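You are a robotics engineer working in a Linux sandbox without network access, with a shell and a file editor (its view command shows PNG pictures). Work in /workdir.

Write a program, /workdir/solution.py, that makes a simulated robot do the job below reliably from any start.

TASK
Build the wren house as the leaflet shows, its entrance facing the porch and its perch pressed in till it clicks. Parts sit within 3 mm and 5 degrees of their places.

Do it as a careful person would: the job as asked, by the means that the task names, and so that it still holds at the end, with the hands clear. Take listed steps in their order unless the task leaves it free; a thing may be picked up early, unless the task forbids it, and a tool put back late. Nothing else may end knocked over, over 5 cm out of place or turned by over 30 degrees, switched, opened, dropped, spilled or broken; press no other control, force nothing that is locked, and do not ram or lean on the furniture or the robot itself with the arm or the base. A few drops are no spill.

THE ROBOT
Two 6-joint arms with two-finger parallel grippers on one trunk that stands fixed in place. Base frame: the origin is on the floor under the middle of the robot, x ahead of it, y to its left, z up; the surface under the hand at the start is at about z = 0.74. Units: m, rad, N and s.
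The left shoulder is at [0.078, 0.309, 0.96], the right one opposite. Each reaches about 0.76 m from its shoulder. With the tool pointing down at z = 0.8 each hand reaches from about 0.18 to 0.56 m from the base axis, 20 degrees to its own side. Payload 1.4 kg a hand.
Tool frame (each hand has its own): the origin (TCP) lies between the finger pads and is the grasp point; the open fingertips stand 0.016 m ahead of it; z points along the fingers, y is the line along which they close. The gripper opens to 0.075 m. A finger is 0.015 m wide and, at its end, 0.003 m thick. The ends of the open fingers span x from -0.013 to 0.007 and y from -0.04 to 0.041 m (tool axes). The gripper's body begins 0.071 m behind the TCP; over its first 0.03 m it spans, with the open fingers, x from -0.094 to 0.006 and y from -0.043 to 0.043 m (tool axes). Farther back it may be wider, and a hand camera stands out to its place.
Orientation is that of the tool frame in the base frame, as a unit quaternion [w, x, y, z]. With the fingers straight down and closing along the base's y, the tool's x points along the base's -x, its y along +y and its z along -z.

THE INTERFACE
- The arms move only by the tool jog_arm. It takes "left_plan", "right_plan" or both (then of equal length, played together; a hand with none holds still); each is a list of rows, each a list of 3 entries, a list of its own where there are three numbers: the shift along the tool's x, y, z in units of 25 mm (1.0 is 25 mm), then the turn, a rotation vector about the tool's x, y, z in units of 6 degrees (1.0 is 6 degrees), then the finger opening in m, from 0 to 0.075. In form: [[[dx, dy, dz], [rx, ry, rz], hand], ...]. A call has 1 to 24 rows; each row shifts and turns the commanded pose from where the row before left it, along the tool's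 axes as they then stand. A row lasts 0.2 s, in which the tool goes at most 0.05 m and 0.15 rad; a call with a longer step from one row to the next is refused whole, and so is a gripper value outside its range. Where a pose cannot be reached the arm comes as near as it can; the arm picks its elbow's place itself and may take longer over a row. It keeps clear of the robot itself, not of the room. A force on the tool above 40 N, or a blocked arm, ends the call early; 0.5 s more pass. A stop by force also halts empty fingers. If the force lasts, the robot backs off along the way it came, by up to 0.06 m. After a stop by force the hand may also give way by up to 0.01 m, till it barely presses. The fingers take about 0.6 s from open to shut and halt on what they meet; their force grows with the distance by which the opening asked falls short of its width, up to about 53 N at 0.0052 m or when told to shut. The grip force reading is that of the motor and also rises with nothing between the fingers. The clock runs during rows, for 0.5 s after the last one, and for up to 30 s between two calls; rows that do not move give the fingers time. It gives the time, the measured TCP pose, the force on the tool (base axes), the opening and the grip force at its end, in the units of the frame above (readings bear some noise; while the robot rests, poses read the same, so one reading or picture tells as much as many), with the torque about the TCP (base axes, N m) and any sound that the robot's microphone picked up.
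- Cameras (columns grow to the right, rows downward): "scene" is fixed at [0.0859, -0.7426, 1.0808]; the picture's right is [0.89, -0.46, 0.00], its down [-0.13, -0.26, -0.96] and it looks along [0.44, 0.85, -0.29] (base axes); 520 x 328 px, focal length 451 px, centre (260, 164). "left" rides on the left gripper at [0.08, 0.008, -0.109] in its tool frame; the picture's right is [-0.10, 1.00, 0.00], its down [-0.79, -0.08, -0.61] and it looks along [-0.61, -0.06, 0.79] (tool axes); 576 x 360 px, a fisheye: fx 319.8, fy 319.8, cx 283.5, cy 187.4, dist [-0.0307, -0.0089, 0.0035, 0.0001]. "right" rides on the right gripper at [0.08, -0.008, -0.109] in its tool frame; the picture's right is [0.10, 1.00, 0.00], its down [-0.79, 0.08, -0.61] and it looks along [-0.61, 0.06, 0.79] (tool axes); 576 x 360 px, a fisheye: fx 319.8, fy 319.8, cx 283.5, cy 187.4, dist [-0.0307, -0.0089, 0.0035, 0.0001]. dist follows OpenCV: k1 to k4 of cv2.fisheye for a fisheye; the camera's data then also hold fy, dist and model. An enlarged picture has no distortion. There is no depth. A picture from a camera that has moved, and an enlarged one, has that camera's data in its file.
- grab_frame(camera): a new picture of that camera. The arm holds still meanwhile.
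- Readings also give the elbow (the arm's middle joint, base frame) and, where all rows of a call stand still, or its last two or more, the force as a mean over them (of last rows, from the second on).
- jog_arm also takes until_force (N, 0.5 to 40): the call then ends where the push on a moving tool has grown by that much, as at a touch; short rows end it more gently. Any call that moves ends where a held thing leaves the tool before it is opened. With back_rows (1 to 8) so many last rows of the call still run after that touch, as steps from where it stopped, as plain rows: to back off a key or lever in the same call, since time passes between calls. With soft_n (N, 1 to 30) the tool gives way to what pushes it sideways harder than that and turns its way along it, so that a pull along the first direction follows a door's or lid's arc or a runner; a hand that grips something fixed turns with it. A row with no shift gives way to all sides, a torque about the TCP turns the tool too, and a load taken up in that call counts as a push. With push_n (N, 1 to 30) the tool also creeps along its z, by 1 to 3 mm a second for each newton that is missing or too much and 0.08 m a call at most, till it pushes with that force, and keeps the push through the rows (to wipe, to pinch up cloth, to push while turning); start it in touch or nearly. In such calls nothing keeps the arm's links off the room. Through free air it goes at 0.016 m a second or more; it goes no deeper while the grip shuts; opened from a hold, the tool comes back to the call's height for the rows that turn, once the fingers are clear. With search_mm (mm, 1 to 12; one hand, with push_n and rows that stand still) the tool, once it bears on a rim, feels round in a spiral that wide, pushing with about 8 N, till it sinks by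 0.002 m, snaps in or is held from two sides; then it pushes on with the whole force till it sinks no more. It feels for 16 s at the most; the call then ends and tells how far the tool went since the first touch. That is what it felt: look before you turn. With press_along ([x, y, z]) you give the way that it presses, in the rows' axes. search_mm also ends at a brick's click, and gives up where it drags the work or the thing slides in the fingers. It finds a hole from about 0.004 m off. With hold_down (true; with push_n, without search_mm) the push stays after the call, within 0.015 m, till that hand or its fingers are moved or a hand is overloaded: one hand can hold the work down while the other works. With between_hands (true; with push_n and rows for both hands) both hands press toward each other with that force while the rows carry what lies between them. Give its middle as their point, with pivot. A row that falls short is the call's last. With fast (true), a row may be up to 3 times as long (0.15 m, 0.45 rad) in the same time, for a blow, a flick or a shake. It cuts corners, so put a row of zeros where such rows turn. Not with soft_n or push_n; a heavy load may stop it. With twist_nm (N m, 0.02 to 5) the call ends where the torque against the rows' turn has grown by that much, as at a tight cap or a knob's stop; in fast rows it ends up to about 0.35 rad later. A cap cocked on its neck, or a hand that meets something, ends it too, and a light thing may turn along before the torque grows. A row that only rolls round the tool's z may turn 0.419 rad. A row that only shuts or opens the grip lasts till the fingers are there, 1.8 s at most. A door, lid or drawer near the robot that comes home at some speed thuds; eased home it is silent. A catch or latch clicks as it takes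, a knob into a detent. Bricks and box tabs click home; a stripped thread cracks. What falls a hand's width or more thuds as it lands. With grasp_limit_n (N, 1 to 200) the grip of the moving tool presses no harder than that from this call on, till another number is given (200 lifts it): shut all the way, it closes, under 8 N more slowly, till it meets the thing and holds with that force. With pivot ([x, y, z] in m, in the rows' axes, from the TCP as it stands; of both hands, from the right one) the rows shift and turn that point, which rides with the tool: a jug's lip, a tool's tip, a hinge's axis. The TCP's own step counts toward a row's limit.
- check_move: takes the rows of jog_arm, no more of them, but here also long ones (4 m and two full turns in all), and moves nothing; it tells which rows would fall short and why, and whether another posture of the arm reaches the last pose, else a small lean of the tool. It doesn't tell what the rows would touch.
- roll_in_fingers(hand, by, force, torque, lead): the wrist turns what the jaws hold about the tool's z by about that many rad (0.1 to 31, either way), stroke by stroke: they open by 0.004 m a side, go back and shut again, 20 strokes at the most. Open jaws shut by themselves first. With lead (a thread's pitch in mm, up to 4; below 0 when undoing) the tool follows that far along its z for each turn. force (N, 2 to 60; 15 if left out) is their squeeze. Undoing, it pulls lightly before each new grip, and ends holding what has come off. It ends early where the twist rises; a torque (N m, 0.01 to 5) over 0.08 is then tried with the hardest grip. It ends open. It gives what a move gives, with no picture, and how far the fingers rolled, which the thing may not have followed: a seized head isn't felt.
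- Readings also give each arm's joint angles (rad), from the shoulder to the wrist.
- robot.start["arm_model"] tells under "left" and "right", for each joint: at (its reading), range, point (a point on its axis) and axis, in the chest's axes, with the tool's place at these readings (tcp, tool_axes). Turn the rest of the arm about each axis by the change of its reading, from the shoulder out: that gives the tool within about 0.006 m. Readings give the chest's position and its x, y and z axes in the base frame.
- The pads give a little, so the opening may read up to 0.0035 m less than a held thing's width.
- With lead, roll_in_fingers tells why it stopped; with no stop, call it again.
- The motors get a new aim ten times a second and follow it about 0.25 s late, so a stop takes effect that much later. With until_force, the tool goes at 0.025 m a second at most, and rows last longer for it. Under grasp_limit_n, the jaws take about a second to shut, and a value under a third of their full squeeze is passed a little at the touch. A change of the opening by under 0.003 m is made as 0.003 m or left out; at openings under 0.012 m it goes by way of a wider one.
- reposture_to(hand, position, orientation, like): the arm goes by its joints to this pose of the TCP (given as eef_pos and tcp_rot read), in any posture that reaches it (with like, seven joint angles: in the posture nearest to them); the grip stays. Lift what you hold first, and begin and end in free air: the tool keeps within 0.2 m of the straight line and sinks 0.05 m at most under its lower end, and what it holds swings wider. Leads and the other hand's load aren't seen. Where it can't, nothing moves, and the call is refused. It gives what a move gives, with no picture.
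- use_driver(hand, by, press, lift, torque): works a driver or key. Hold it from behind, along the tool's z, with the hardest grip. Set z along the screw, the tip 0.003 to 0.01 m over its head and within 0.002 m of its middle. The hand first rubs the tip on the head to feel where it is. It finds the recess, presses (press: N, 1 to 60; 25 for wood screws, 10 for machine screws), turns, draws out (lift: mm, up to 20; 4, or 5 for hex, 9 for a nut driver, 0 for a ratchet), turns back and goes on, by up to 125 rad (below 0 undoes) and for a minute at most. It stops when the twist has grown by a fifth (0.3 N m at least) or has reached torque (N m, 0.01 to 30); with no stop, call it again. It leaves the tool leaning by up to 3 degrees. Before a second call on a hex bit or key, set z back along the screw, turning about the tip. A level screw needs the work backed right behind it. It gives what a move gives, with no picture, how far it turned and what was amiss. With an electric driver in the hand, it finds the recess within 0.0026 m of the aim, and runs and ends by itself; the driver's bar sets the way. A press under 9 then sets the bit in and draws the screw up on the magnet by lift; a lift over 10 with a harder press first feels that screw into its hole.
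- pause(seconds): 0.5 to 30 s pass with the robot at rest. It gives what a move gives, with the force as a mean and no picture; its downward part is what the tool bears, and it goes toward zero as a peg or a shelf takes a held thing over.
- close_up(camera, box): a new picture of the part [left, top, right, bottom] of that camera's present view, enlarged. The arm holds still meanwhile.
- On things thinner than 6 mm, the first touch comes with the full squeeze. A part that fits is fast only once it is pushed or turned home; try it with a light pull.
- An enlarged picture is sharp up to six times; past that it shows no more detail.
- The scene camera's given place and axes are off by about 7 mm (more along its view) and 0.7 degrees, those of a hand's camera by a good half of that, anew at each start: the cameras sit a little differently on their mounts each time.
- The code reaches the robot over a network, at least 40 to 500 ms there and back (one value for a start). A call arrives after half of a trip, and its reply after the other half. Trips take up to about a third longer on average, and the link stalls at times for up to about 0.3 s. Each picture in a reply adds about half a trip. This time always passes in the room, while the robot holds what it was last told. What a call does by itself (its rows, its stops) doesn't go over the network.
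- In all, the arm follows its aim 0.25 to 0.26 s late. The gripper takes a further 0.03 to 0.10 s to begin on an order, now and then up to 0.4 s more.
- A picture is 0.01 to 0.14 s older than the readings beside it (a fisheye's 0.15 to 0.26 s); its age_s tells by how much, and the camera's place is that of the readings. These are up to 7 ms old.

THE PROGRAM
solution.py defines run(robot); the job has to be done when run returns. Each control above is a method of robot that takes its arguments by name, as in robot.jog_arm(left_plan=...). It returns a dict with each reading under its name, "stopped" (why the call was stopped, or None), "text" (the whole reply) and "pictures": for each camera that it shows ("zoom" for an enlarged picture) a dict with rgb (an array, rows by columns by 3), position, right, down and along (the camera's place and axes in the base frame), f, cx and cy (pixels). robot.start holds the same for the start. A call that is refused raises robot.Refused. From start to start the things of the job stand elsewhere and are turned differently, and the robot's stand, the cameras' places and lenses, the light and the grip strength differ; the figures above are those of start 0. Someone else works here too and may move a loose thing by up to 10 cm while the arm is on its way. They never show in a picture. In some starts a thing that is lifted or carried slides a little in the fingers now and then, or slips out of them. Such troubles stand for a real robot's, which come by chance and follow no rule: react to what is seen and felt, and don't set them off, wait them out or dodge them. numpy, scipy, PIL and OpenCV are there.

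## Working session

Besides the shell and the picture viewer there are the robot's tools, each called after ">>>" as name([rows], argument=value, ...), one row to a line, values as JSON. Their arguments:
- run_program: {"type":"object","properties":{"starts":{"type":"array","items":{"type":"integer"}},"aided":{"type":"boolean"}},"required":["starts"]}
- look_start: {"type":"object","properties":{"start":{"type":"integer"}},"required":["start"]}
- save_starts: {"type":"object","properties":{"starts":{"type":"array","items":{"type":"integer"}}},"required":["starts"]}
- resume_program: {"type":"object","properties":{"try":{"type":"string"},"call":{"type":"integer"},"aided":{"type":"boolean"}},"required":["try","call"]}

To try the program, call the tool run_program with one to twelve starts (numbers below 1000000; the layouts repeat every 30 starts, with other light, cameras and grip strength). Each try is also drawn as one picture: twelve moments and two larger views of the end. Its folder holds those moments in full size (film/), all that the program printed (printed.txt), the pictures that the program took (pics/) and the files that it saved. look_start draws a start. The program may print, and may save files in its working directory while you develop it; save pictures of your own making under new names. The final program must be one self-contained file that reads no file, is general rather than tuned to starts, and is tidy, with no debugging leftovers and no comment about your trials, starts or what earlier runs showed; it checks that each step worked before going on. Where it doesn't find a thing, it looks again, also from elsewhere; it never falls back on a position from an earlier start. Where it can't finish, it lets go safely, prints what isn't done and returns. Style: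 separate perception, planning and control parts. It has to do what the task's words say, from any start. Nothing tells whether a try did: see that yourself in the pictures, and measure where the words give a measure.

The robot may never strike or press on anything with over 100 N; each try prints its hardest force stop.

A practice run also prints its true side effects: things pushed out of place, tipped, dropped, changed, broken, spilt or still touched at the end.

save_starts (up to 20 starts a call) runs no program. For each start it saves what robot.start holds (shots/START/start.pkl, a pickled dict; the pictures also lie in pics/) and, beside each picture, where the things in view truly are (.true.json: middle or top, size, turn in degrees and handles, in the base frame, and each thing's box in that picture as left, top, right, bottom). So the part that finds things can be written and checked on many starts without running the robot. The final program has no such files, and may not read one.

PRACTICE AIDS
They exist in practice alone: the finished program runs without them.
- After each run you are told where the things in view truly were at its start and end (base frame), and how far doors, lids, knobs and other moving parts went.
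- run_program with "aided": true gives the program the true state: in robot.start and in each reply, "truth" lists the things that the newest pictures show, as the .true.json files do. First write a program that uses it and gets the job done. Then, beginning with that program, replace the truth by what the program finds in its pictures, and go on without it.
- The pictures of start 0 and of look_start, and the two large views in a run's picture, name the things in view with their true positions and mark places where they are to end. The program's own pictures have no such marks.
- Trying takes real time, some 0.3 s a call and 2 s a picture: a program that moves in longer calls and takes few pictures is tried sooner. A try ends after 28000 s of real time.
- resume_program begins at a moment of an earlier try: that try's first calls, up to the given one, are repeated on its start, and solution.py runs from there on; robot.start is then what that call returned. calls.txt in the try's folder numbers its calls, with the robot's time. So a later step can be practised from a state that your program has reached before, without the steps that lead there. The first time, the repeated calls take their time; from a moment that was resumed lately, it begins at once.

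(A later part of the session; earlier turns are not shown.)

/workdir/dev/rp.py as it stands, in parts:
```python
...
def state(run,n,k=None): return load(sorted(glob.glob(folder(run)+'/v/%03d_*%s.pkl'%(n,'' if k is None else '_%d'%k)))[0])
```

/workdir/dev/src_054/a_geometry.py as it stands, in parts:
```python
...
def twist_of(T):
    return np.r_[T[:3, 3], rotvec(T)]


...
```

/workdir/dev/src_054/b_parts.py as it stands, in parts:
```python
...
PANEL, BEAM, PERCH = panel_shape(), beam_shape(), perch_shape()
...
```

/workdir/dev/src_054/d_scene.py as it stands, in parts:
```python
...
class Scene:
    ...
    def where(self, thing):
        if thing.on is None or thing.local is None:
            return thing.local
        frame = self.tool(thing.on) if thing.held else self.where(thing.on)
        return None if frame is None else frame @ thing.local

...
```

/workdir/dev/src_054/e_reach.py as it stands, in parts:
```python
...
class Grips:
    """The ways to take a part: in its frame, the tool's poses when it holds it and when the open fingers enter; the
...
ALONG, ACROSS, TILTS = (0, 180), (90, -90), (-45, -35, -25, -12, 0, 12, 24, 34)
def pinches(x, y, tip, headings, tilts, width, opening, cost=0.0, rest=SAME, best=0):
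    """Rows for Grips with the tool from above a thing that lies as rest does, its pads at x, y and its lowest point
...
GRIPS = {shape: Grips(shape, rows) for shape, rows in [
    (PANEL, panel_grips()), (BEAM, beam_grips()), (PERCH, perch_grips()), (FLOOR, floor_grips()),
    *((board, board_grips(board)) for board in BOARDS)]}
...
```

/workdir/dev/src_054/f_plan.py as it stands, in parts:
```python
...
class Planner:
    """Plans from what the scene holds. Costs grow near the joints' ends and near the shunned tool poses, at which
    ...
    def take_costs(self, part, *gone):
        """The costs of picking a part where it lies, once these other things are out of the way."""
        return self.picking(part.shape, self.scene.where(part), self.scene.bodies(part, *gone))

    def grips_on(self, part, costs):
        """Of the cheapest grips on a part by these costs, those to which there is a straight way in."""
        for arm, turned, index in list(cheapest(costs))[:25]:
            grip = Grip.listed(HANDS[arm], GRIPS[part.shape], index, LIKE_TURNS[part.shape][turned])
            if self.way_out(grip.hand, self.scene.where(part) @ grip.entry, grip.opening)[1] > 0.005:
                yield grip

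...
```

View /workdir/runs/054_start442/film.png

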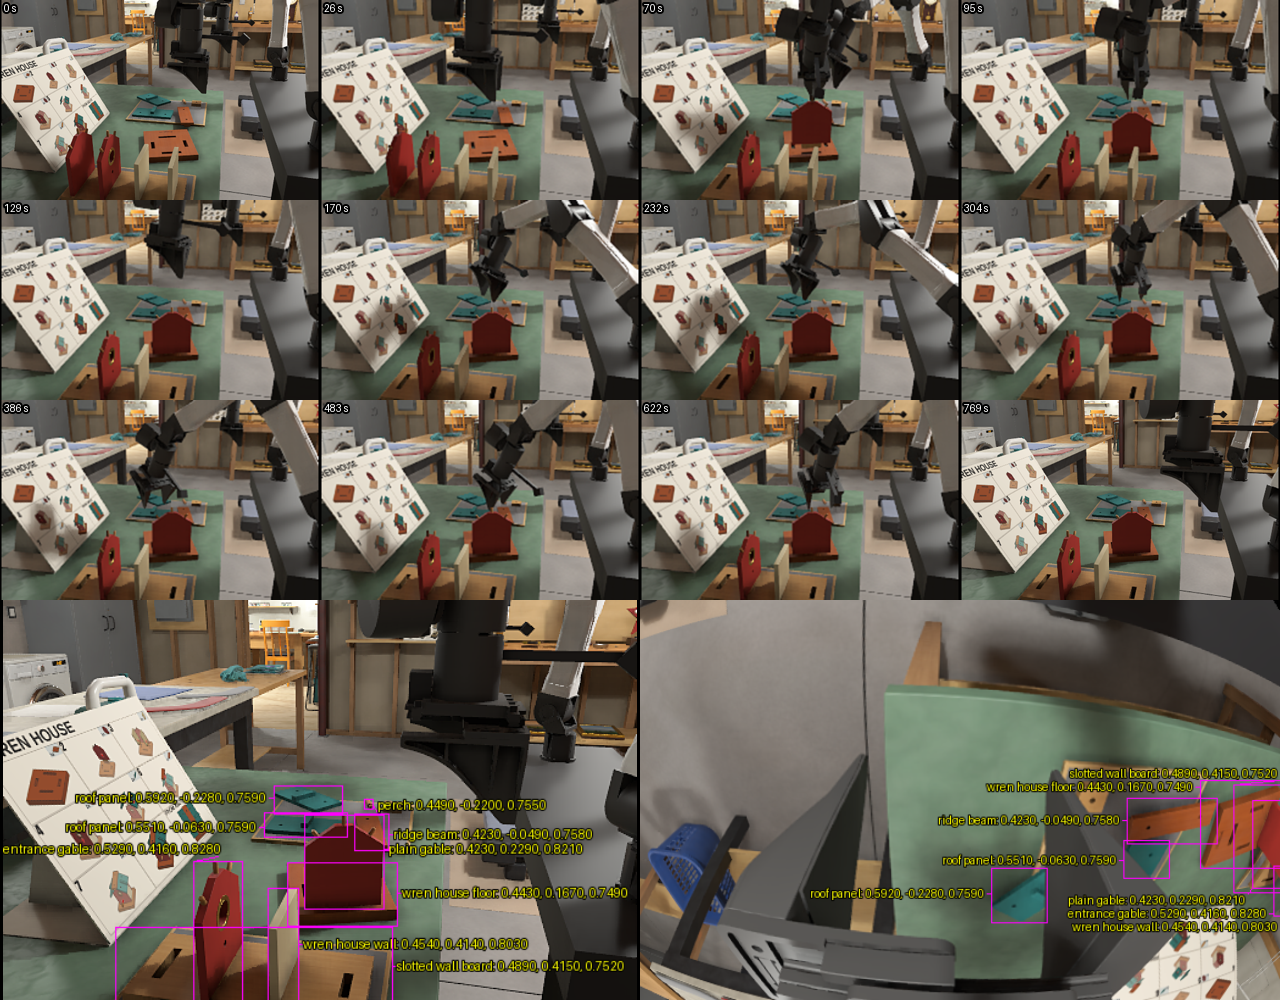

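View /workdir/runs/054_start433/film.png

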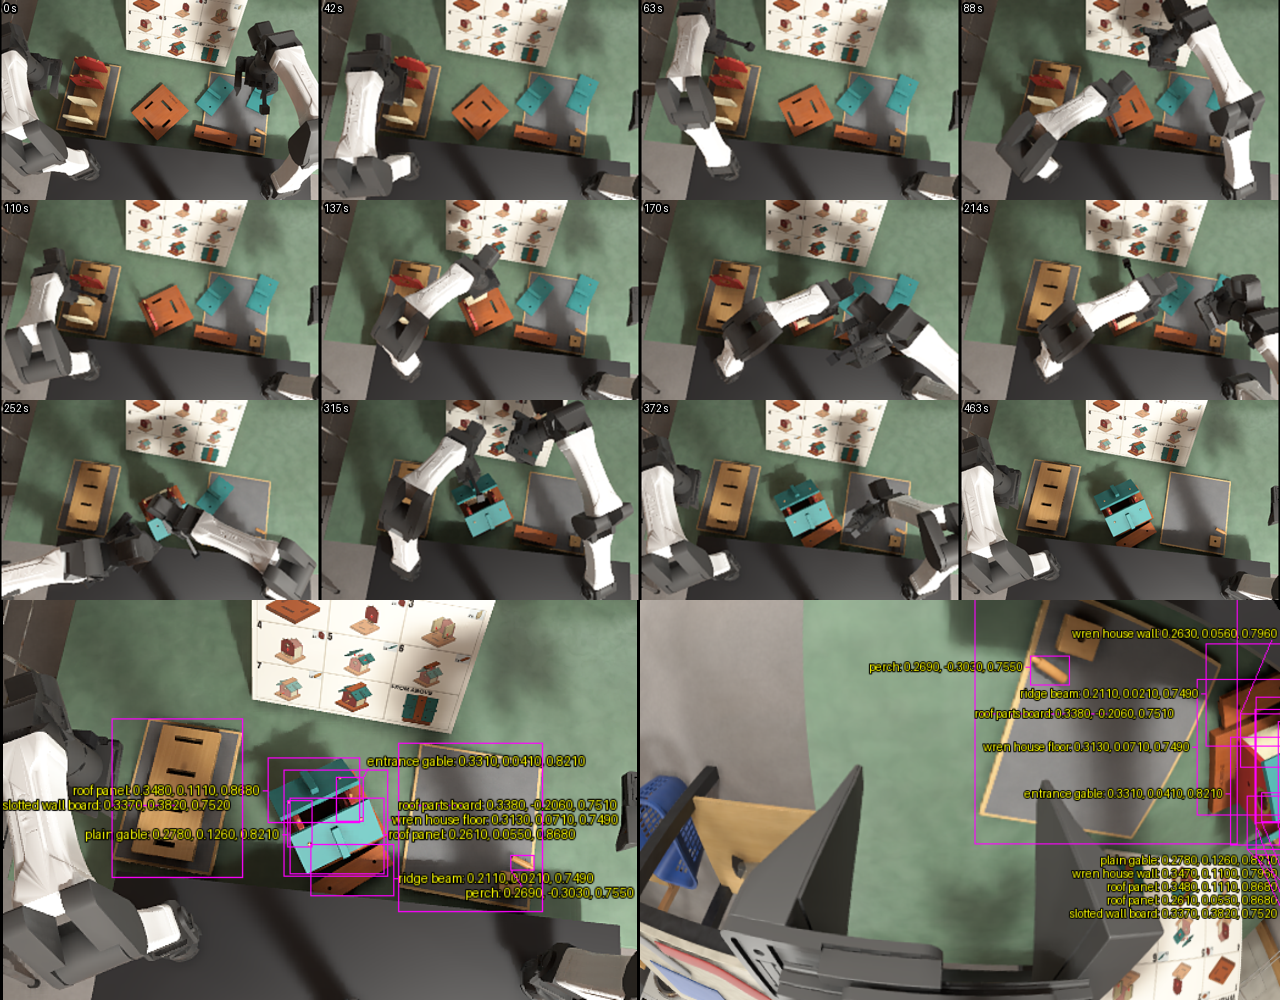

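```bash
cd /workdir/dev; cat rp.py; echo ------; cat resume_part.py; echo ------; cat mock2.py; echo -----; cat t_meet.py; cat ed.py
```

```text
"""Replays saved views and scene states."""
from dbg import *
import json,os
from h_job import *
def folder(run): return glob.glob('/workdir/runs/'+run+'*')[0]
def picture(d,n):
    f=[f for f in sorted(glob.glob(d+'/pics/*.png'),key=lambda f:int(os.path.basename(f).split('_')[0])) if not os.path.basename(f).startswith('000')][n-1]
    p=json.load(open(f[:-4]+'.json')); p['rgb']=cv2.imread(f)[...,::-1].copy(); return p
def restore(d,st):
    start=pickle.load(open(d+'/start.pkl','rb'))
    sc=Scene({h:Kinematics(start,h) for h in HANDS},st['mounts'],{h:View(start['pictures'][h],(0,0),h,None,0.075) for h in HANDS}); sc.errors,sc.covariance,sc.q,sc.gap=st['errors'],st['cov'],st['q'],st['gap']
    for t,(on,local,missing) in zip(sc.things,st['things']): t.on=sc.things[on] if isinstance(on,int) else on; t.local=local; t.missing=missing
    for t,f in zip(sc.things,st.get('fallen',())): t.fallen=f
    return sc
def load(f):
    d=os.path.dirname(os.path.dirname(f)); D=pickle.load(open(f,'rb')); sc=restore(d,D['state']); start=pickle.load(open(d+'/start.pkl','rb')); views=[]
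    for v in D['views']:
        pic=picture(d,v['n']); cast=v.get('cast')
        if cast is None: cast=colour_cast([start['pictures'][v['hand']],pic])
        views.append(View(pic,cast,v['hand'],v['q'],v.get('gap',sc.gap[v['hand']])))
    return sc,views,sc.things[D['thing']],D
def state(run,n,k=None): return load(sorted(glob.glob(folder(run)+'/v/%03d_*%s.pkl'%(n,'' if k is None else '_%d'%k)))[0])
------


def restored(robot, run, n):
    """Dev: a Builder with the state saved before view n of a run."""
    import glob, pickle
    d = glob.glob('/workdir/runs/' + run + '*')[0]
    D = pickle.load(open(sorted(glob.glob(d + '/v/%03d_*.pkl' % n))[0], 'rb')); st = D['state']
    now, first = robot.start, pickle.load(open(d + '/start.pkl', 'rb'))
    class Proxy:
        start = first
        def __getattr__(self, k): return getattr(robot, k)
    b = Builder(Proxy()); sc, c = b.scene, b.control
    sc.errors, sc.covariance, sc.q, sc.mounts = st['errors'], st['cov'], st['q'], st['mounts']
    for t, (on, local, missing) in zip(sc.things, st['things']):
        t.on = sc.things[on] if isinstance(on, int) else on; t.local = local; t.missing = missing
    for f in sorted(glob.glob(d + '/v/*.pkl'))[::-1]:
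        for v in pickle.load(open(f, 'rb'))['views']: c.casts.setdefault(v['hand'], v['cast'])
        if len(c.casts) == 2: break
    for h in HANDS:
        c.first_pictures[h] = [None] * 4; c.drives[h] = Drive(sc.arms[h].inverse(read_pose(now, h))[0])
        c.openings[h] = SHUT if sc.load(h) or now[h + '_finger_gap'] < 0.002 else min(now[h + '_finger_gap'], OPEN)
    c._note(now, {}); b.surveys, b.sited = 1, True
    return b
------
import sys
args=sys.argv[1:]; sys.argv=sys.argv[:1]
exec(open('mock.py').read())
def trace(name):
    f=getattr(Builder,name)
    def g(self,*a,**k):
        d=[]
        for x in a:
            if isinstance(x,Thing): d.append(x.shape.name+str((self.scene.where(x)[:3,3]*1e3).round()))
            if isinstance(x,Grip): d.append(x.hand+str(np.r_[twist_of(x.tool)[:3]*1e3,np.degrees(twist_of(x.tool)[3:])].round()))
        print('   ',name,*d); return f(self,*a,**k)
    setattr(Builder,name,g)
for n in ('take','lay_down','deliver','release'): trace(n)
for LAY in [int(a) for a in args]:
    m=Mock(LAY); t0=time.time(); b=Builder(m); b.build(); print(LAY,'left',[s.name for s in b.left_to_do()],'sim %.0f calls %d pics %d cpu %.0f'%(m.t,m.calls,m.pics,time.time()-t0),flush=True)
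-----
from rp import *
np.set_printoptions(precision=1,suppress=True,linewidth=200)
def md(T): x=twist_of(T); return np.r_[x[:3]*1e3,np.degrees(x[3:])]
for n in (28,31,34,43,46):
    sc,views,th,D=state('053_start409',n); pl=Planner(sc); print('view',n,th.on)
    for places in ([p] for p in sc.free_places(WALL)):
        put=pl.place_costs(th,places); print('  put',put.min(1),np.isfinite(put).sum(1))
        held=Grip(th.on,inv(th.local),inv(th.local),0.01,0.034)
        for k in range(5):
            arm=HANDS.index(held.hand)
            if np.isfinite(pl.placing(held.hand,th,places,held.tool[None],0.01)).any(): print('    can place'); break
            t0=time.time(); m=pl.meeting(th,put,held)
            if m is None: print('    none'); break
            held=m[1]; print('    ',held.hand,md(held.tool),'%.1fs'%(time.time()-t0))
def edit(f,pairs):
    f='/workdir/src/'+f; s=open(f).read()
    for a,b in pairs:
        if isinstance(a,tuple):
            assert s.count(a[0])==1,(f,a[0],s.count(a[0]))
            i=s.index(a[0]); j=s.index(a[1],i) if a[1] else len(s); s=s[:i]+b+s[j:]
        else:
            assert s.count(a)==1,(f,a,s.count(a)); s=s.replace(a,b)
    open(f,'w').write(s)
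```

```bash
cd /workdir; cat src/b_parts.py | sed -n 1,290p
```

```text
from a_geometry import *

# ======================================================================================================================
# Models of the kit and of the hand, drawn in mm
# ======================================================================================================================

COLOURS = ["orange", "red", "cream", "teal", "wood", "dowel", "grey"]
SHARP, SMOOTH, RIM = 0, 1, 2


def rect(x0, x1, y0, y1):
    return [(x0, y0), (x1, y0), (x1, y1), (x0, y1)]


class Shape:
    """A thing as convex solids, which hide and collide, and as points along its edges, which are seen."""

    def __init__(self, name, colour):
        self.name, self.main_colour = name, colour
        self.solids, self.corners, self._rows = [], [], []

    def solid(self, points):
        points = np.asarray(points, float) * MM
        self.solids.append(np.unique(np.round(ConvexHull(points).equations, 6), axis=0))
        self.corners.append(points)

    def box(self, x0, x1, y0, y1, z0, z1):
        self.solid([(x, y, z) for x, y in rect(x0, x1, y0, y1) for z in (z0, z1)])
        return self

    def edge(self, a, b, n1, n2, colour=None, kind=SHARP, spacing=3.0):
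        """The edge from a to b between the faces with the normals n1 and n2."""
        a, b = np.asarray(a, float), np.asarray(b, float)
        length = np.linalg.norm(b - a)
        count = max(1, round(length / spacing))
        for s in (np.arange(count) + 0.5) / count:
            self._rows.append(np.r_[(a + s * (b - a)) * MM, (b - a) / length, n1, n2, kind,
                                    COLOURS.index(colour or self.main_colour)])

    def prism(self, outline, lo, hi, axes, colour=None, skip=(), spacing=3.0):
        """outline runs anticlockwise in axes[0:2] and is drawn out along axes[2]. Faces in skip get no edges."""
        order = ["xyz".index(c) for c in axes]

        def at(u, v, w):
            p = np.zeros(3)
            p[order] = u, v, w
            return p

        self.solid([at(u, v, w) for u, v in outline for w in (lo, hi)])
        sides = list(zip(outline, outline[1:] + outline[:1]))
        normals = [unit(at(b[1] - a[1], a[0] - b[0], 0)) for a, b in sides]
        for i, (a, b) in enumerate(sides):
            following = (i + 1) % len(sides)
            for name, w, sign in (("lo", lo, -1), ("hi", hi, 1)):
                if i not in skip and name not in skip:
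                    self.edge(at(*a, w), at(*b, w), normals[i], at(0, 0, sign), colour, spacing=spacing)
            if i not in skip and following not in skip:
                self.edge(at(*b, lo), at(*b, hi), normals[i], normals[following], colour, spacing=0.4 * spacing)
        return self

    def rod(self, start, axis, profile, colour=None, spacing=1.5, sides=16):
        """A convex body of revolution; profile lists (distance along the axis, radius)."""
        axis = unit(axis)
        u = unit(np.cross(axis, [0, 1, 0] if abs(axis[1]) < 0.7 else [1, 0, 0]))
        v = np.cross(axis, u)

        def radial(k):
            return np.cos(2 * np.pi * k / sides) * u + np.sin(2 * np.pi * k / sides) * v

        def at(i, k):
            return np.asarray(start, float) + profile[i][0] * axis + profile[i][1] * radial(k)

        def face(i, k):
            if i < 0 or i >= len(profile) - 1:
                return -axis if i < 0 else axis
            (s0, r0), (s1, r1) = profile[i], profile[i + 1]
            return unit((s1 - s0) * radial(k + 0.5) + (r0 - r1) * axis)

        self.solid([at(i, k) for i in range(len(profile)) for k in range(0, sides, 2)])
        for k in range(sides):
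            for i in range(len(profile)):
                self.edge(at(i, k), at(i, k + 1), face(i - 1, k), face(i, k), colour, SMOOTH, spacing)
                if i + 1 < len(profile):
                    self.edge(at(i, k), at(i + 1, k), face(i, k - 1), face(i, k), colour, SMOOTH, spacing)
        return self

    def opening(self, loop, normal, spacing=2.0):
        """The rim of a slot in the face with this normal."""
        loop = np.asarray(loop, float)
        for a, b in zip(loop, np.roll(loop, -1, axis=0)):
            wall = unit(np.cross(normal, b - a))
            self.edge(a, b, normal, wall * np.sign(wall @ (loop.mean(0) - a)), None, RIM, spacing)

    def hole(self, centre, normal, radius, sides=16):
        u = unit(np.cross(normal, [1, 0, 0]))
        a = 2 * np.pi * np.arange(sides)[:, None] / sides
        ring = np.cos(a) * u + np.sin(a) * np.cross(normal, u)
        self.opening(centre + radius / np.cos(np.pi / sides) * ring, normal, 3.0)

    def done(self):
        rows = np.array(self._rows).reshape(-1, 14)
        self.points, self.along, self.n1, self.n2 = (rows[:, i:i + 3] for i in (0, 3, 6, 9))
        self.kind, self.colour = rows[:, 12].astype(int), rows[:, 13].astype(int)
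        self.vertices = np.vstack(self.corners)
        self.lo, self.hi = self.vertices.min(0), self.vertices.max(0)
        self.middle = (self.lo + self.hi) / 2
        self.radius = np.linalg.norm(self.vertices - self.middle, axis=1).max()
        self.skin = self.points[np.unique(np.round(self.points / (9 * MM)), axis=0, return_index=True)[1]]
        return self


SLOPE = 35.0
SLOPE_PEG = np.array([36.0, 95 + 19 * np.tan(np.radians(SLOPE))])
RIDGE = 95 + 43 * np.tan(np.radians(SLOPE))
TAB = 14.0
PERCH_HEIGHT = 36.0
RING = np.array([0, 0, 75]) * MM


def floor_shape():
    """The origin is on top, amid the four slots; the porch lies toward -y."""
    shape = Shape("floor", "orange").prism(rect(-75, 75, -100, 70), -18, 0, "xyz")
    for side in (-50, 50):
        shape.opening([(x, side + y, 0) for x, y in rect(-28.5, 28.5, -5.5, 5.5)], (0, 0, 1))
        shape.opening([(side + x, y, 0) for x, y in rect(-5.5, 5.5, -20.5, 20.5)], (0, 0, 1))
    return shape.done()


def add_tab(shape, half):
    shape.prism([(1.5 - half, -TAB), (half - 1.5, -TAB), (half, 1.5 - TAB), (half, 0), (-half, 0), (-half, 1.5 - TAB)],
                -5, 5, "xzy", "wood", skip=(3,))


def gable_shape(entrance):
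    """The origin is amid the lower edge; the entrance's ring faces -y."""
    shape = Shape("entrance gable" if entrance else "plain gable", "red")
    shape.prism([(-55, 0), (55, 0), (55, 95), (12, RIDGE), (-12, RIDGE), (-55, 95)], -5, 5, "xzy")
    add_tab(shape, 28)
    shape.rod((0, 0, RIDGE), (0, 0, 1), [(0, 3), (13, 3), (14, 2)], "wood")
    for side in (-1, 1):
        normal = (side * np.sin(np.radians(SLOPE)), 0, np.cos(np.radians(SLOPE)))
        shape.rod((side * SLOPE_PEG[0], 0, SLOPE_PEG[1]), normal, [(0, 3), (11, 3), (12, 2)], "wood")
    if entrance:
        shape.hole(np.array([0, -5, PERCH_HEIGHT]), (0, -1, 0), 3.7)
        shape.solid([(21 * np.cos(a), y, 75 + 21 * np.sin(a)) for a in np.arange(8) * np.pi / 4 for y in (-7, -5)])
    return shape.done()


def wall_shape():
    shape = Shape("wall", "cream").prism(rect(-44, 44, 0, 91), -5, 5, "xzy")
    add_tab(shape, 20)
    return shape.done()


def panel_shape():
    """The origin is amid the underside; +x runs up the roof."""
    shape = Shape("roof panel", "teal").prism(rect(-39, 39, -76, 76), 0, 8, "xyz")
    shape.prism(rect(-39, 21, -7, 7), 8, 20, "xyz", skip=("lo",), spacing=2)
    for y in (-50, 50):
        shape.hole(np.array([11, y, 8]), (0, 0, 1), 3.8)
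        shape.hole(np.array([11, y, 0]), (0, 0, -1), 3.8)
    return shape.done()


def beam_shape():
    shape = Shape("ridge beam", "orange").prism(rect(-23, 23, -80, 80), 10, 18, "xyz")
    shape.prism(rect(-11, 11, -78, 78), 0, 10, "xyz", skip=("hi",))
    for y in (-50, 50):
        shape.hole(np.array([0, y, 18]), (0, 0, 1), 3.85)
        shape.hole(np.array([0, y, 0]), (0, 0, -1), 3.85)
    return shape.done()


def perch_shape():
    """The origin is at the shoulder; the thin tip points along +x."""
    shape = Shape("perch", "dowel")
    shape.rod((0, 0, 0), (1, 0, 0), [(-36, 4.8), (-35.5, 5.6), (-34.3, 6), (0, 6)], spacing=1.0)
    return shape.rod((0, 0, 0), (1, 0, 0), [(0, 3.6), (7.5, 3.6), (9, 2.4)], spacing=0.7).done()


def tray_shape():
    """The origin is on top, amid the mat, whose edges are the ones looked for."""
    shape = Shape("tray", "grey").box(-125, 125, -150, 150, -9, 0)
    corners = [(x, y, 0) for x, y in rect(-120, 120, -145, 145)]
    for a, b in zip(corners, corners[1:] + corners[:1]):
        shape.edge(a, b, (0, 0, 1), unit(np.add(a, b) - (0, 0, 9999)), spacing=6)
    return shape.done()


# A finger, from its tip to its root: z, the x of its back edge, and its thickness. Its front edge is at x = 6.
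FINGER = np.array([(16, -5, 2.5), (12, -8.5, 3.1), (-8, -26.5, 6.6), (-14, -32, 7.9), (-25, -42, 12.3),
                   (-38, -61, 17.5), (-52, -82, 24.5), (-62, -95, 24.5)])


@lru_cache(maxsize=None)
def hand_shape(gap):
    """The hand, in the tool's frame, with the edges that its own camera sees."""
    shape = Shape("hand", "grey").box(-94, 8, -50, 50, -101, -60)
    for side in (-1, 1):
        def at(x, thickness, z):
            return x, side * (gap / MM / 2 + thickness), z

        shape.solid([at(x, t, z) for z, back, thick in FINGER for x in (back, 6) for t in (0, thick)])
        shape.edge(at(6, 2.92, 13), at(5.97, 6.64, -8), (1, 0, 0), (0, side, 3), spacing=1)
        shape.edge(at(6.46, 7.88, -14), at(6.85, 17.49, -38), (1, 0, 0), (0, side, 3), spacing=1)
        shape.edge(at(6, 0.7, 15.7), at(6, 1.9, 15.7), (1, 0, 0), (0, 0, 1), spacing=0.15)
    return shape.done()


FLOOR, PLAIN, ENTRANCE, WALL = floor_shape(), gable_shape(False), gable_shape(True), wall_shape()
PANEL, BEAM, PERCH = panel_shape(), beam_shape(), perch_shape()
BOARDS = (PLAIN, ENTRANCE, WALL)
BLOCK = Shape("perch block", "wood").prism(rect(-20, 20, -20, 20), 0, 14, "xyz", spacing=2).done()
TRAY = tray_shape()
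BORDER = Shape("tray's border", "wood").box(-127, 127, 143, 152, -9, 0).box(-127, 127, -152, -143, -9, 0)
BORDER.box(118, 127, -152, 152, -9, 0).box(-127, -118, -152, 152, -9, 0).done()
RACK = Shape("rack", "wood").prism(rect(-60, 60, -130, 130), -16, 0, "xyz", spacing=8)
RACK.box(-100, 100, -150, 150, -25, -16).done()
LEAFLET = Shape("leaflet", "grey").prism([(0, 0), (3, 0), (155, 264), (152, 265)], -210, 210, "yzx", spacing=10).done()
WRIST = Shape("wrist", "grey").box(-86, -2, -42, 42, -260, -101).box(-2, 108, -27, 27, -138, -92).done()
FOREARM = Shape("forearm", "grey").box(-280, 40, -42, 42, -42, 42).done()
STAND = Shape("stand", "grey").box(-92, 158, -500, 500, 827, 900).box(-82, 3, -45, 45, 890, 1600).done()
WORKTOP = Shape("bench", "grey").box(100, 1200, -1000, 1000, 600, 740).done()

BENCH, TRAY_TOP = 740.0, 749.0

# The arms keep farther from the robot's stand unless the work is close to it
FURNITURE, BARE_FURNITURE = ([(STAND, shift(x=spare)), (WORKTOP, SAME)] for spare in (12, 0))

# Where the boards stand in the rack, the perch's block on the tray, and the perch in its block
RACK_SLOTS = [(WALL, shift(0, -105)), (WALL, shift(0, -35)), (ENTRANCE, shift(0, 40)), (PLAIN, shift(0, 110))]
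BLOCK_SPOT, IN_BLOCK = shift(80, -105), shift(z=14) @ turn("y", 90)

# How things lie on a level surface at z = 0; the first is the usual one
RESTS = {FLOOR: [shift(z=18)], PANEL: [SAME, shift(z=20) @ turn("x", 180)], BEAM: [SAME, shift(z=18) @ turn("y", 180)],
         PERCH: [shift(z=6)], RACK: [shift(z=25)], TRAY: [shift(z=9)], LEAFLET: [SAME]}
RESTS.update({board: [shift(z=5) @ turn("x", 90), shift(z=5) @ turn("x", -90)] for board in BOARDS})


def set_on_level(shape, T):
    """The pose T raised or lowered till the shape touches the level z = 0."""
    return pose(None, (0, 0, -apply(T, shape.vertices)[:, 2].min())) @ T


def leanings(shape):
    """Poses on a level surface at z = 0 with one side of a shape up after another, in steps of about 30 degrees."""
    return [set_on_level(shape, turn("x", tilt) @ turn("z", around)) for tilt in range(0, 181, 30)
            for around in np.arange(0, 359, 360 / max(1, 4 * round(2.8 * np.sin(np.radians(tilt)))))
            if around < 180 or len(LIKE_TURNS[shape]) == 1]


# Where the parts go, in the floor's frame
PLACES = {
    PLAIN: [shift(0, 50, 0)],
    WALL: [shift(x, 0, 0) @ turn("z", 90) for x in (-50, 50)],
    ENTRANCE: [shift(0, -50, 0)],
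    PANEL: [turn("z", a) @ shift(-SLOPE_PEG[0], 0, SLOPE_PEG[1]) @ turn("y", -SLOPE) @ shift(-11) for a in (0, 180)],
    BEAM: [shift(0, 0, RIDGE)],
    PERCH: [shift(0, -55, PERCH_HEIGHT) @ turn("z", 90)],
}
LEAFLET_ORDER = [PLAIN, WALL, WALL, ENTRANCE, PANEL, PANEL, BEAM, PERCH]

# The turns after which a part looks and fits as before
HALF_TURN = np.array([SAME, turn("z", 180)])
LIKE_TURNS = {FLOOR: SAME[None], PLAIN: HALF_TURN, ENTRANCE: SAME[None], WALL: HALF_TURN, PANEL: SAME[None],
              BEAM: HALF_TURN, PERCH: np.array([turn("x", a) for a in range(0, 360, 15)])}

# The way in which a part goes into its place, in its own frame; how many mm of it are guided; the points that lead
WAYS = {
    PLAIN: ((0, 0, -1), TAB, [(-28, 0, -TAB), (28, 0, -TAB)]),
    WALL: ((0, 0, -1), TAB, [(-20, 0, -TAB), (20, 0, -TAB)]),
    ENTRANCE: ((0, 0, -1), TAB, [(-28, 0, -TAB), (28, 0, -TAB)]),
    PANEL: ((0, 0, -1), 12.0, [(11, -50, 0), (11, 50, 0)]),
    BEAM: ((0, 0, -1), 14.0, [(0, -50, 0), (0, 50, 0)]),
    PERCH: ((1, 0, 0), 9.0, [(9, 0, 0)]),
}

# Boards that go in close beside others come down this much nearer to the porch
ASIDE = {WALL: shift(y=-9), ENTRANCE: shift(y=-9)}


def drawn_out(shape, mm):
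    """The pose of a part that is drawn so many mm out of its place, in the frame of that place."""
    return shift(*-mm * np.array(WAYS[shape][0]))
```

```bash
cd /workdir; sed -n 150,261p src/e_reach.py; ls runs/054_start433/v | tail -30; ls runs/053_start415/v | tail
```

```text
# Headings with the fingers closing along a part's y, and along its x; the tilts that are tried
ALONG, ACROSS, TILTS = (0, 180), (90, -90), (-45, -35, -25, -12, 0, 12, 24, 34)


def pinches(x, y, tip, headings, tilts, width, opening, cost=0.0, rest=SAME, best=0):
    """Rows for Grips with the tool from above a thing that lies as rest does, its pads at x, y and its lowest point
    at the height tip. A tilt raises the camera's side, and costs the more the farther it is from the best one."""
    rows = []
    for heading, tilt in product(headings, tilts):
        T = turn("z", heading) @ DOWN @ turn("y", tilt)
        ends = apply(T, np.array([(6, 0, 16), (-5, 0, 16), (-8.5, 0, 12)]) * MM)
        T[:3, 3] = np.array([x, y, tip]) * MM - np.r_[apply(T, (0, 0, 0.011))[:2], ends[:, 2].min()]
        rows.append((inv(rest) @ T, inv(rest) @ T, width, opening, cost + 0.3 * ((tilt - best) / 40) ** 2))
    return rows


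def rim_pinches(shape, upright, angles, headings, width):
    """Rows for Grips on the faces of a flat part, from these sides of it; upright puts its faces toward +y and -y."""
    rows = []
    for angle, x in product(angles, (-25, 0, 25)):
        rest = turn("y", angle) @ upright
        top = apply(rest, shape.vertices)[:, 2].max() / MM
        rows += pinches(x, 0, top - 20, headings, (-45, -15, 20), width, 30, Grips.RESCUE + abs(x) / 60, rest)
    return rows


def panel_scoops():
    """Rows for Grips on a panel that lies on its cleat, too wide for the fingers: one of them slides under its rim at a
    slant, and the panel tips up to that slant as they shut."""
    rows, opening = [], 44
    spots = [*product((0, 180), (-56, -28, 0, 28, 56)), *product((90, 270), (-22, 0, 22))]
    ways = [*product((24, 33, 42, 50), [0]), *product((24, 36), (-28, 28))]
    for (heading, y), (slant, yaw), roll in product(spots, ways, (0, 180)):
        rest = turn("z", heading) @ RESTS[PANEL][1]
        rim = inv(rest) @ shift(apply(rest, PANEL.corners[0])[:, 0].min() / MM, y, 12) @ turn("z", yaw)
        level = turn("z", 90) @ turn("x", 90) @ turn("z", roll)
        under = (10.5 - 4.7 * np.cos(np.radians(slant))) / np.sin(np.radians(slant))
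        entry = turn("y", slant) @ shift(under - 16, 0, opening / 2 - 2.2) @ level
        tool = shift(-inv(entry)[2, 3] / MM, 0, 4) @ level
        cost = Grips.RESCUE + (slant + abs(yaw) / 2 + abs(y) / 6) / 15 + heading % 180 / 90
        rows.append((rim @ tool, rim @ entry, 8, opening, cost))
    return rows


def board_grips(shape):
    """By the faces; a gable also by its top peg; when lying flat, by that peg or by the ends of the tab."""
    sides = (0, 180) if shape is ENTRANCE else (0,)
    spots = [(0, 66), (-24, 66), (24, 66)] if shape is WALL else [(0, 99), (-24, 93), (24, 93), (-42, 72), (42, 72)]
    rows = [row for x, tip in spots for row in pinches(x, 0, tip, sides, range(-60, 46, 15), 10, 34, abs(x) / 60)]
    rows += rim_pinches(shape, shift(z=-45), (90, 180, 270), sides, 10)
    tab = 40 if shape is WALL else 56
    ends = [(-8.5, tab, 0.0), (-11.5, tab, 0.5)]
    if shape is not WALL:
        rows += pinches(0, 0, RIDGE + 1.6, np.add(sides, 90), (-35, -25, -15), 6, 26, 1.2)
        ends += [(RIDGE + 8.5, 6, 0.5)]
    for side, (z, width, cost) in product(sides, ends):
        for tip, more in ((1.6, 0), (4, 1.5)):
            rows += pinches(0, -z, tip, ACROSS, range(-45, 46, 15), width, min(width + 16, 75),
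                            Grips.RESCUE + cost + more, RESTS[shape][0] @ turn("z", side))
    return rows


def panel_grips():
    """By the sides or the ends of the cleat; when it has fallen, by the rim."""
    rows = [row for x in (-22, -4, 8) for row in pinches(x, 0, 10.3, ALONG, TILTS, 14, 34, abs(x) / 80)]
    rows += pinches(-9, 0, 10.3, ACROSS, TILTS[:-1], 60, 75, 0.5)
    return rows + rim_pinches(PANEL, turn("x", 90) @ shift(z=-4), (0, 90, 180, 270), ALONG, 8) + panel_scoops()


def beam_grips():
    """By the long edges; when it lies upside down, also by the keel."""
    rows = [row for y in (-25, 0, 25) for row in pinches(0, y, 9, [90], TILTS, 46, 64, abs(y) / 80)]
    for y, (tip, width) in product((-45, 45), ((1.6, 46), (10, 22))):
        rows += pinches(0, y, tip, [90], TILTS, width, width + 18, Grips.RESCUE, RESTS[BEAM][1])
    return rows


def perch_grips():
    """By the thick part, best from behind; or by the two ends."""
    rows = pinches(-17, 0, -4.4, [180], (26, 32, 37, 45, 52), 12, 26, best=35)
    for x, opening, cost in ((-17, 26, 0.3), (-7, 20, 0.8), (-29, 20, 0.8)):
        rows += pinches(x, 0, -4.4, ALONG, (-40, -20, 0), 12, opening, cost)
    return rows + pinches(-13.5, 0, -4.4, ACROSS, (-35, -20, 0), 45, 56, 1)


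def floor_grips():
    """With one finger in a slot and the other at the edge next to it."""
    webs = ((-65.25, 0, ACROSS, 19.5), (65.25, 0, ACROSS, 19.5), (0, 62.75, ALONG, 14.5), (0, -77.75, ALONG, 44.5))
    return [row for x, y, headings, width in webs
            for row in pinches(x, y, -12, headings, (-35, -20, 0), width, width + 7.5, width / 300, best=35)]


def finished_house(*but):
    """(shape, pose) of the floor and of all that goes on it but for these shapes, in the floor's frame."""
    return [(FLOOR, SAME)] + [(shape, place) for shape in PLACES if shape not in but for place in PLACES[shape]]


def backing_poses():
    """Tool poses, in the floor's frame, with the shut fingers just behind the plain gable, opposite the perch."""
    turns = [turn("z", swing) @ turn("x", 90 + slant) @ turn("z", roll)
             for swing in (-50, -25, 0, 25, 50) for slant in (20, 32, 44, 56) for roll in range(0, 360, 30)]
    tools = shift(0, 57, PERCH_HEIGHT) @ np.array(turns) @ shift(z=-16)
    back = shift(y=5) @ tools
    ground = [(WORKTOP, shift(-500, 0, -BENCH - 18))]
    return tools[clearance(hand_centres(back, 0.0), HAND_RADII, finished_house() + ground) > 0]


GRIPS = {shape: Grips(shape, rows) for shape, rows in [
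    (PANEL, panel_grips()), (BEAM, beam_grips()), (PERCH, perch_grips()), (FLOOR, floor_grips()),
    *((board, board_grips(board)) for board in BOARDS)]}
BACKINGS = backing_poses()
092.jpg
092_sight_10.pkl
093.jpg
093_search_10.pkl
093_sight_0.pkl
093_sight_1.pkl
093_sight_2.pkl
094.jpg
094_sight_10.pkl
095.jpg
095_search_10.pkl
095_sight_0.pkl
095_sight_1.pkl
095_sight_2.pkl
096.jpg
096_sight_10.pkl
097.jpg
097_search_10.pkl
097_sight_0.pkl
097_sight_1.pkl
097_sight_2.pkl
098.jpg
098_sight_10.pkl
099.jpg
099_search_10.pkl
099_sight_0.pkl
099_sight_1.pkl
099_sight_2.pkl
100.jpg
100_sight_10.pkl
100.jpg
100_sight_9.pkl
101.jpg
101_sight_9.pkl
102.jpg
102_sight_9.pkl
103.jpg
103_sight_9.pkl
104.jpg
104_sight_9.pkl
```

```bash
cd /workdir; sed -n 110,150p src/e_reach.py; cat > /tmp/t.py <<'E'
from rp import *
import e_reach
np.set_printoptions(precision=1,suppress=True,linewidth=200)
rows=[row for y in (-70,-55,55,70) for row in pinches(0,y,9,[90],TILTS,46,56,Grips.RESCUE)]
rows+=[row for y in (-70,-55,55,70) for row in pinches(0,y,9,[90],TILTS,46,64,Grips.RESCUE)]
G=Grips(BEAM,rows); print(len(G.costs))
for n in (78,82,100):
    sc,views,th,D=state('054_start433',n,10); pl=Planner(sc); T=sc.where(th); print(n,T[:3,3]*1e3,T[:3,2],'now',np.isfinite(pl.take_costs(th)).sum(),'no house',np.isfinite(pl.take_costs(th,sc.house)).sum())
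    old=GRIPS[BEAM]; GRIPS[BEAM]=G; c=pl.take_costs(th); print(np.isfinite(c).sum(),[(g.hand,twist_of(g.tool)[:3]*1e3,g.opening) for g in pl.grips_on(th,c)][:4]); GRIPS[BEAM]=old
sc,views,th,D=state('053_start415',104,9); pl=Planner(sc); T=sc.where(th); print(T[:3,3]*1e3,T[:3,:3],sc.site,'now',np.isfinite(pl.take_costs(th)).sum(),'no house',np.isfinite(pl.take_costs(th,sc.house)).sum())
E
cd dev; PYTHONPATH=$PYTHONPATH:/workdir/dev python /tmp/t.py
```

```text
HAND_CENTRES, HAND_RADII, HAND_SIDES = hand_spheres()


def hand_centres(tools, gaps):
    opened = np.multiply.outer(np.broadcast_to(gaps, len(tools)) / 2, np.outer(HAND_SIDES, (0, 1, 0)))
    return apply(tools, HAND_CENTRES + opened)


def clearance(centres, radii, bodies, cap=0.02):
    """For each row of spheres, its least distance to the bodies, a list of (shape, pose), up to cap."""
    radii = np.broadcast_to(radii, centres.shape[1])
    least = np.full(len(centres), cap)
    lo, hi = (centres - radii[:, None]).min(1) - cap, (centres + radii[:, None]).max(1) + cap
    for shape, T in bodies:
        corners = apply(T, shape.vertices)
        near = np.flatnonzero(((lo < corners.max(0)) & (hi > corners.min(0))).all(1))
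        local = apply(inv(T), centres[near])
        outside = np.linalg.norm(local - np.clip(local, shape.lo, shape.hi), axis=2)
        row, column = np.nonzero(outside < radii + cap)
        if len(row):
            inside = np.min([(local[row, column] @ p[:, :3].T + p[:, 3]).max(1) for p in shape.solids], axis=0)
            distance = np.where(outside[row, column] > 0, np.maximum(inside, outside[row, column]), inside)
            np.minimum.at(least, near[row], distance - radii[column])
    return least


class Grips:
    """The ways to take a part: in its frame, the tool's poses when it holds it and when the open fingers enter; the
    widths held, the openings before, and costs. Those that cost RESCUE or more are meant for a part that has fallen."""

    RESCUE = 6.0

    def __init__(self, shape, rows):
        tools, entries, widths, openings, costs = (np.array(column) for column in zip(*rows))
        keep = (clearance(hand_centres(tools, (widths + 3) * MM), HAND_RADII, [(shape, SAME)]) > 0) | (shape is FLOOR)
        self.tools, self.entries, self.costs = tools[keep], entries[keep], costs[keep]
        self.widths, self.openings = widths[keep] * MM, openings[keep] * MM


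64
78 [215.6  -5.5 740. ] [-0.  0.  1.] now 0 no house 16
0 []
82 [203.   15.2 740. ] [ 0. -0.  1.] now 0 no house 8
0 []
100 [203.1  15.2 740. ] [-0.  0.  1.] now 0 no house 8
0 []
[182.7 133.3 782. ] [[-0.5 -0.  -0.9]
 [-0.   1.  -0. ]
 [ 0.9 -0.  -0.5]] [[-1.  -0.   0.   0.3]
 [ 0.  -1.   0.   0.1]
 [ 0.   0.   1.   0.8]
 [ 0.   0.   0.   1. ]] now 0 no house 0
```

```bash
cd /workdir; cat dev/mkexp.sh; echo ----; cat dev/exp_drag.py | head -60; echo ----; sed -n 288,300p runs/054_start440/calls.txt; ls runs/054_start440/v | grep -E "^09[6-9]"; cat src/build.py
```

```text
#!/bin/bash
# mkexp.sh EXPERIMENT_FILE : solution = sources + resume support + experiment + hooks
cd /workdir/src; python build.py /tmp/plain.py >/dev/null; python build.py /tmp/withdev.py dev >/dev/null
n=$(wc -l < /tmp/plain.py)
( cat /tmp/plain.py ../dev/resume_part.py $1; tail -n +$((n+1)) /tmp/withdev.py ) > ../solution.py
----


def run(robot):
    b = Builder(robot); scene = b.scene
    b.survey()
    planned = {}
    drag0 = b.planner.nudge
    def drag(part):
        g, path = drag0(part); planned['from'] = scene.where(part); planned["to"] = path @ scene.where(part); return g, path
    b.planner.nudge = drag
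    def trial(part):
        planned.clear()
        b.attempt(b.nudge, part); b.free_hands()
        b.attempt(b.find, part)
        if planned:
            a, e, n = planned['from'], planned['to'], scene.where(part)
            print('DRAG', part.shape.name, 'plan %.0f mm %.0f deg' % apart(a, e), 'left %.0f mm %.0f deg' % apart(n, e), 'missing' if part.missing else '')
    for part in scene.parts[5:7]:
        trial(part)
    wall = scene.parts[0]
    for _ in range(3):
        if not wall.held:
            take = np.array([b.planner.picking(h, WALL, scene.where(wall), scene.bodies(wall)) for h in HANDS])
            arm, turned, index = next(cheapest(take))
            b.attempt(b.take, wall, Grip.listed(HANDS[arm], GRIPS[WALL], index, LIKE_TURNS[WALL][turned]))
    hand = wall.on
    b.withdraw(hand)
    spots = b.planner.open_spots(WALL, RESTS[WALL][0], 0.012, scene.bodies(wall), 0.035, 30)
    spots = spots[spots[:, 2, 3] < 0.747]
    for T in spots[np.argsort(np.linalg.norm(spots[:, :2, 3] - [0.33, 0.2], axis=1))]:
        tool = pose(None, apply(T, WALL.middle) + [0, 0, 0.105]) @ DOWN @ turn('x', 15)
        if b.go_to_any(hand, [tool]):
            break
    b.control.fingers(hand, OPEN); scene.drop(wall)
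    b.free_hands(); b.attempt(b.find, wall)
    print('wall at', scene.where(wall)[:3, 3] * 1e3)
    trial(wall)
    b.finish()
----
288 518.3 s close_up
289 518.7 s close_up
290 522.6 s jog_arm
291 523.6 s jog_arm
292 527.2 s jog_arm
293 527.3 s close_up
294 527.8 s grab_frame
295 531.2 s jog_arm
296 532.2 s jog_arm
297 532.3 s grab_frame
298 535.1 s jog_arm
299 535.3 s grab_frame
300 537.4 s jog_arm
096.jpg
096_sight_0.pkl
096_sight_10.pkl
097.jpg
097_sight_0.pkl
097_sight_10.pkl
098.jpg
098_sight_11.pkl
099.jpg
099_search_11.pkl
099_sight_0.pkl
099_sight_1.pkl
099_sight_2.pkl
"""Joins the modules into one file: python build.py OUT [dev]"""
import glob, re, sys
parts=[re.sub(r'^from [a-z]_\w+ import \*\n','',open(f).read(),flags=re.M).strip('\n') for f in sorted(glob.glob('/workdir/src/[a-z]_*.py'))]
text='\n\n\n'.join(parts)+'\n'
if 'dev' in sys.argv[2:]: text+='\n\nimport sys; sys.path.insert(0,"/workdir/dev"); import hooks; run = hooks.wrap(globals())\n'
open(sys.argv[1],'w').write(text); print(text.count('\n'),'lines')
```

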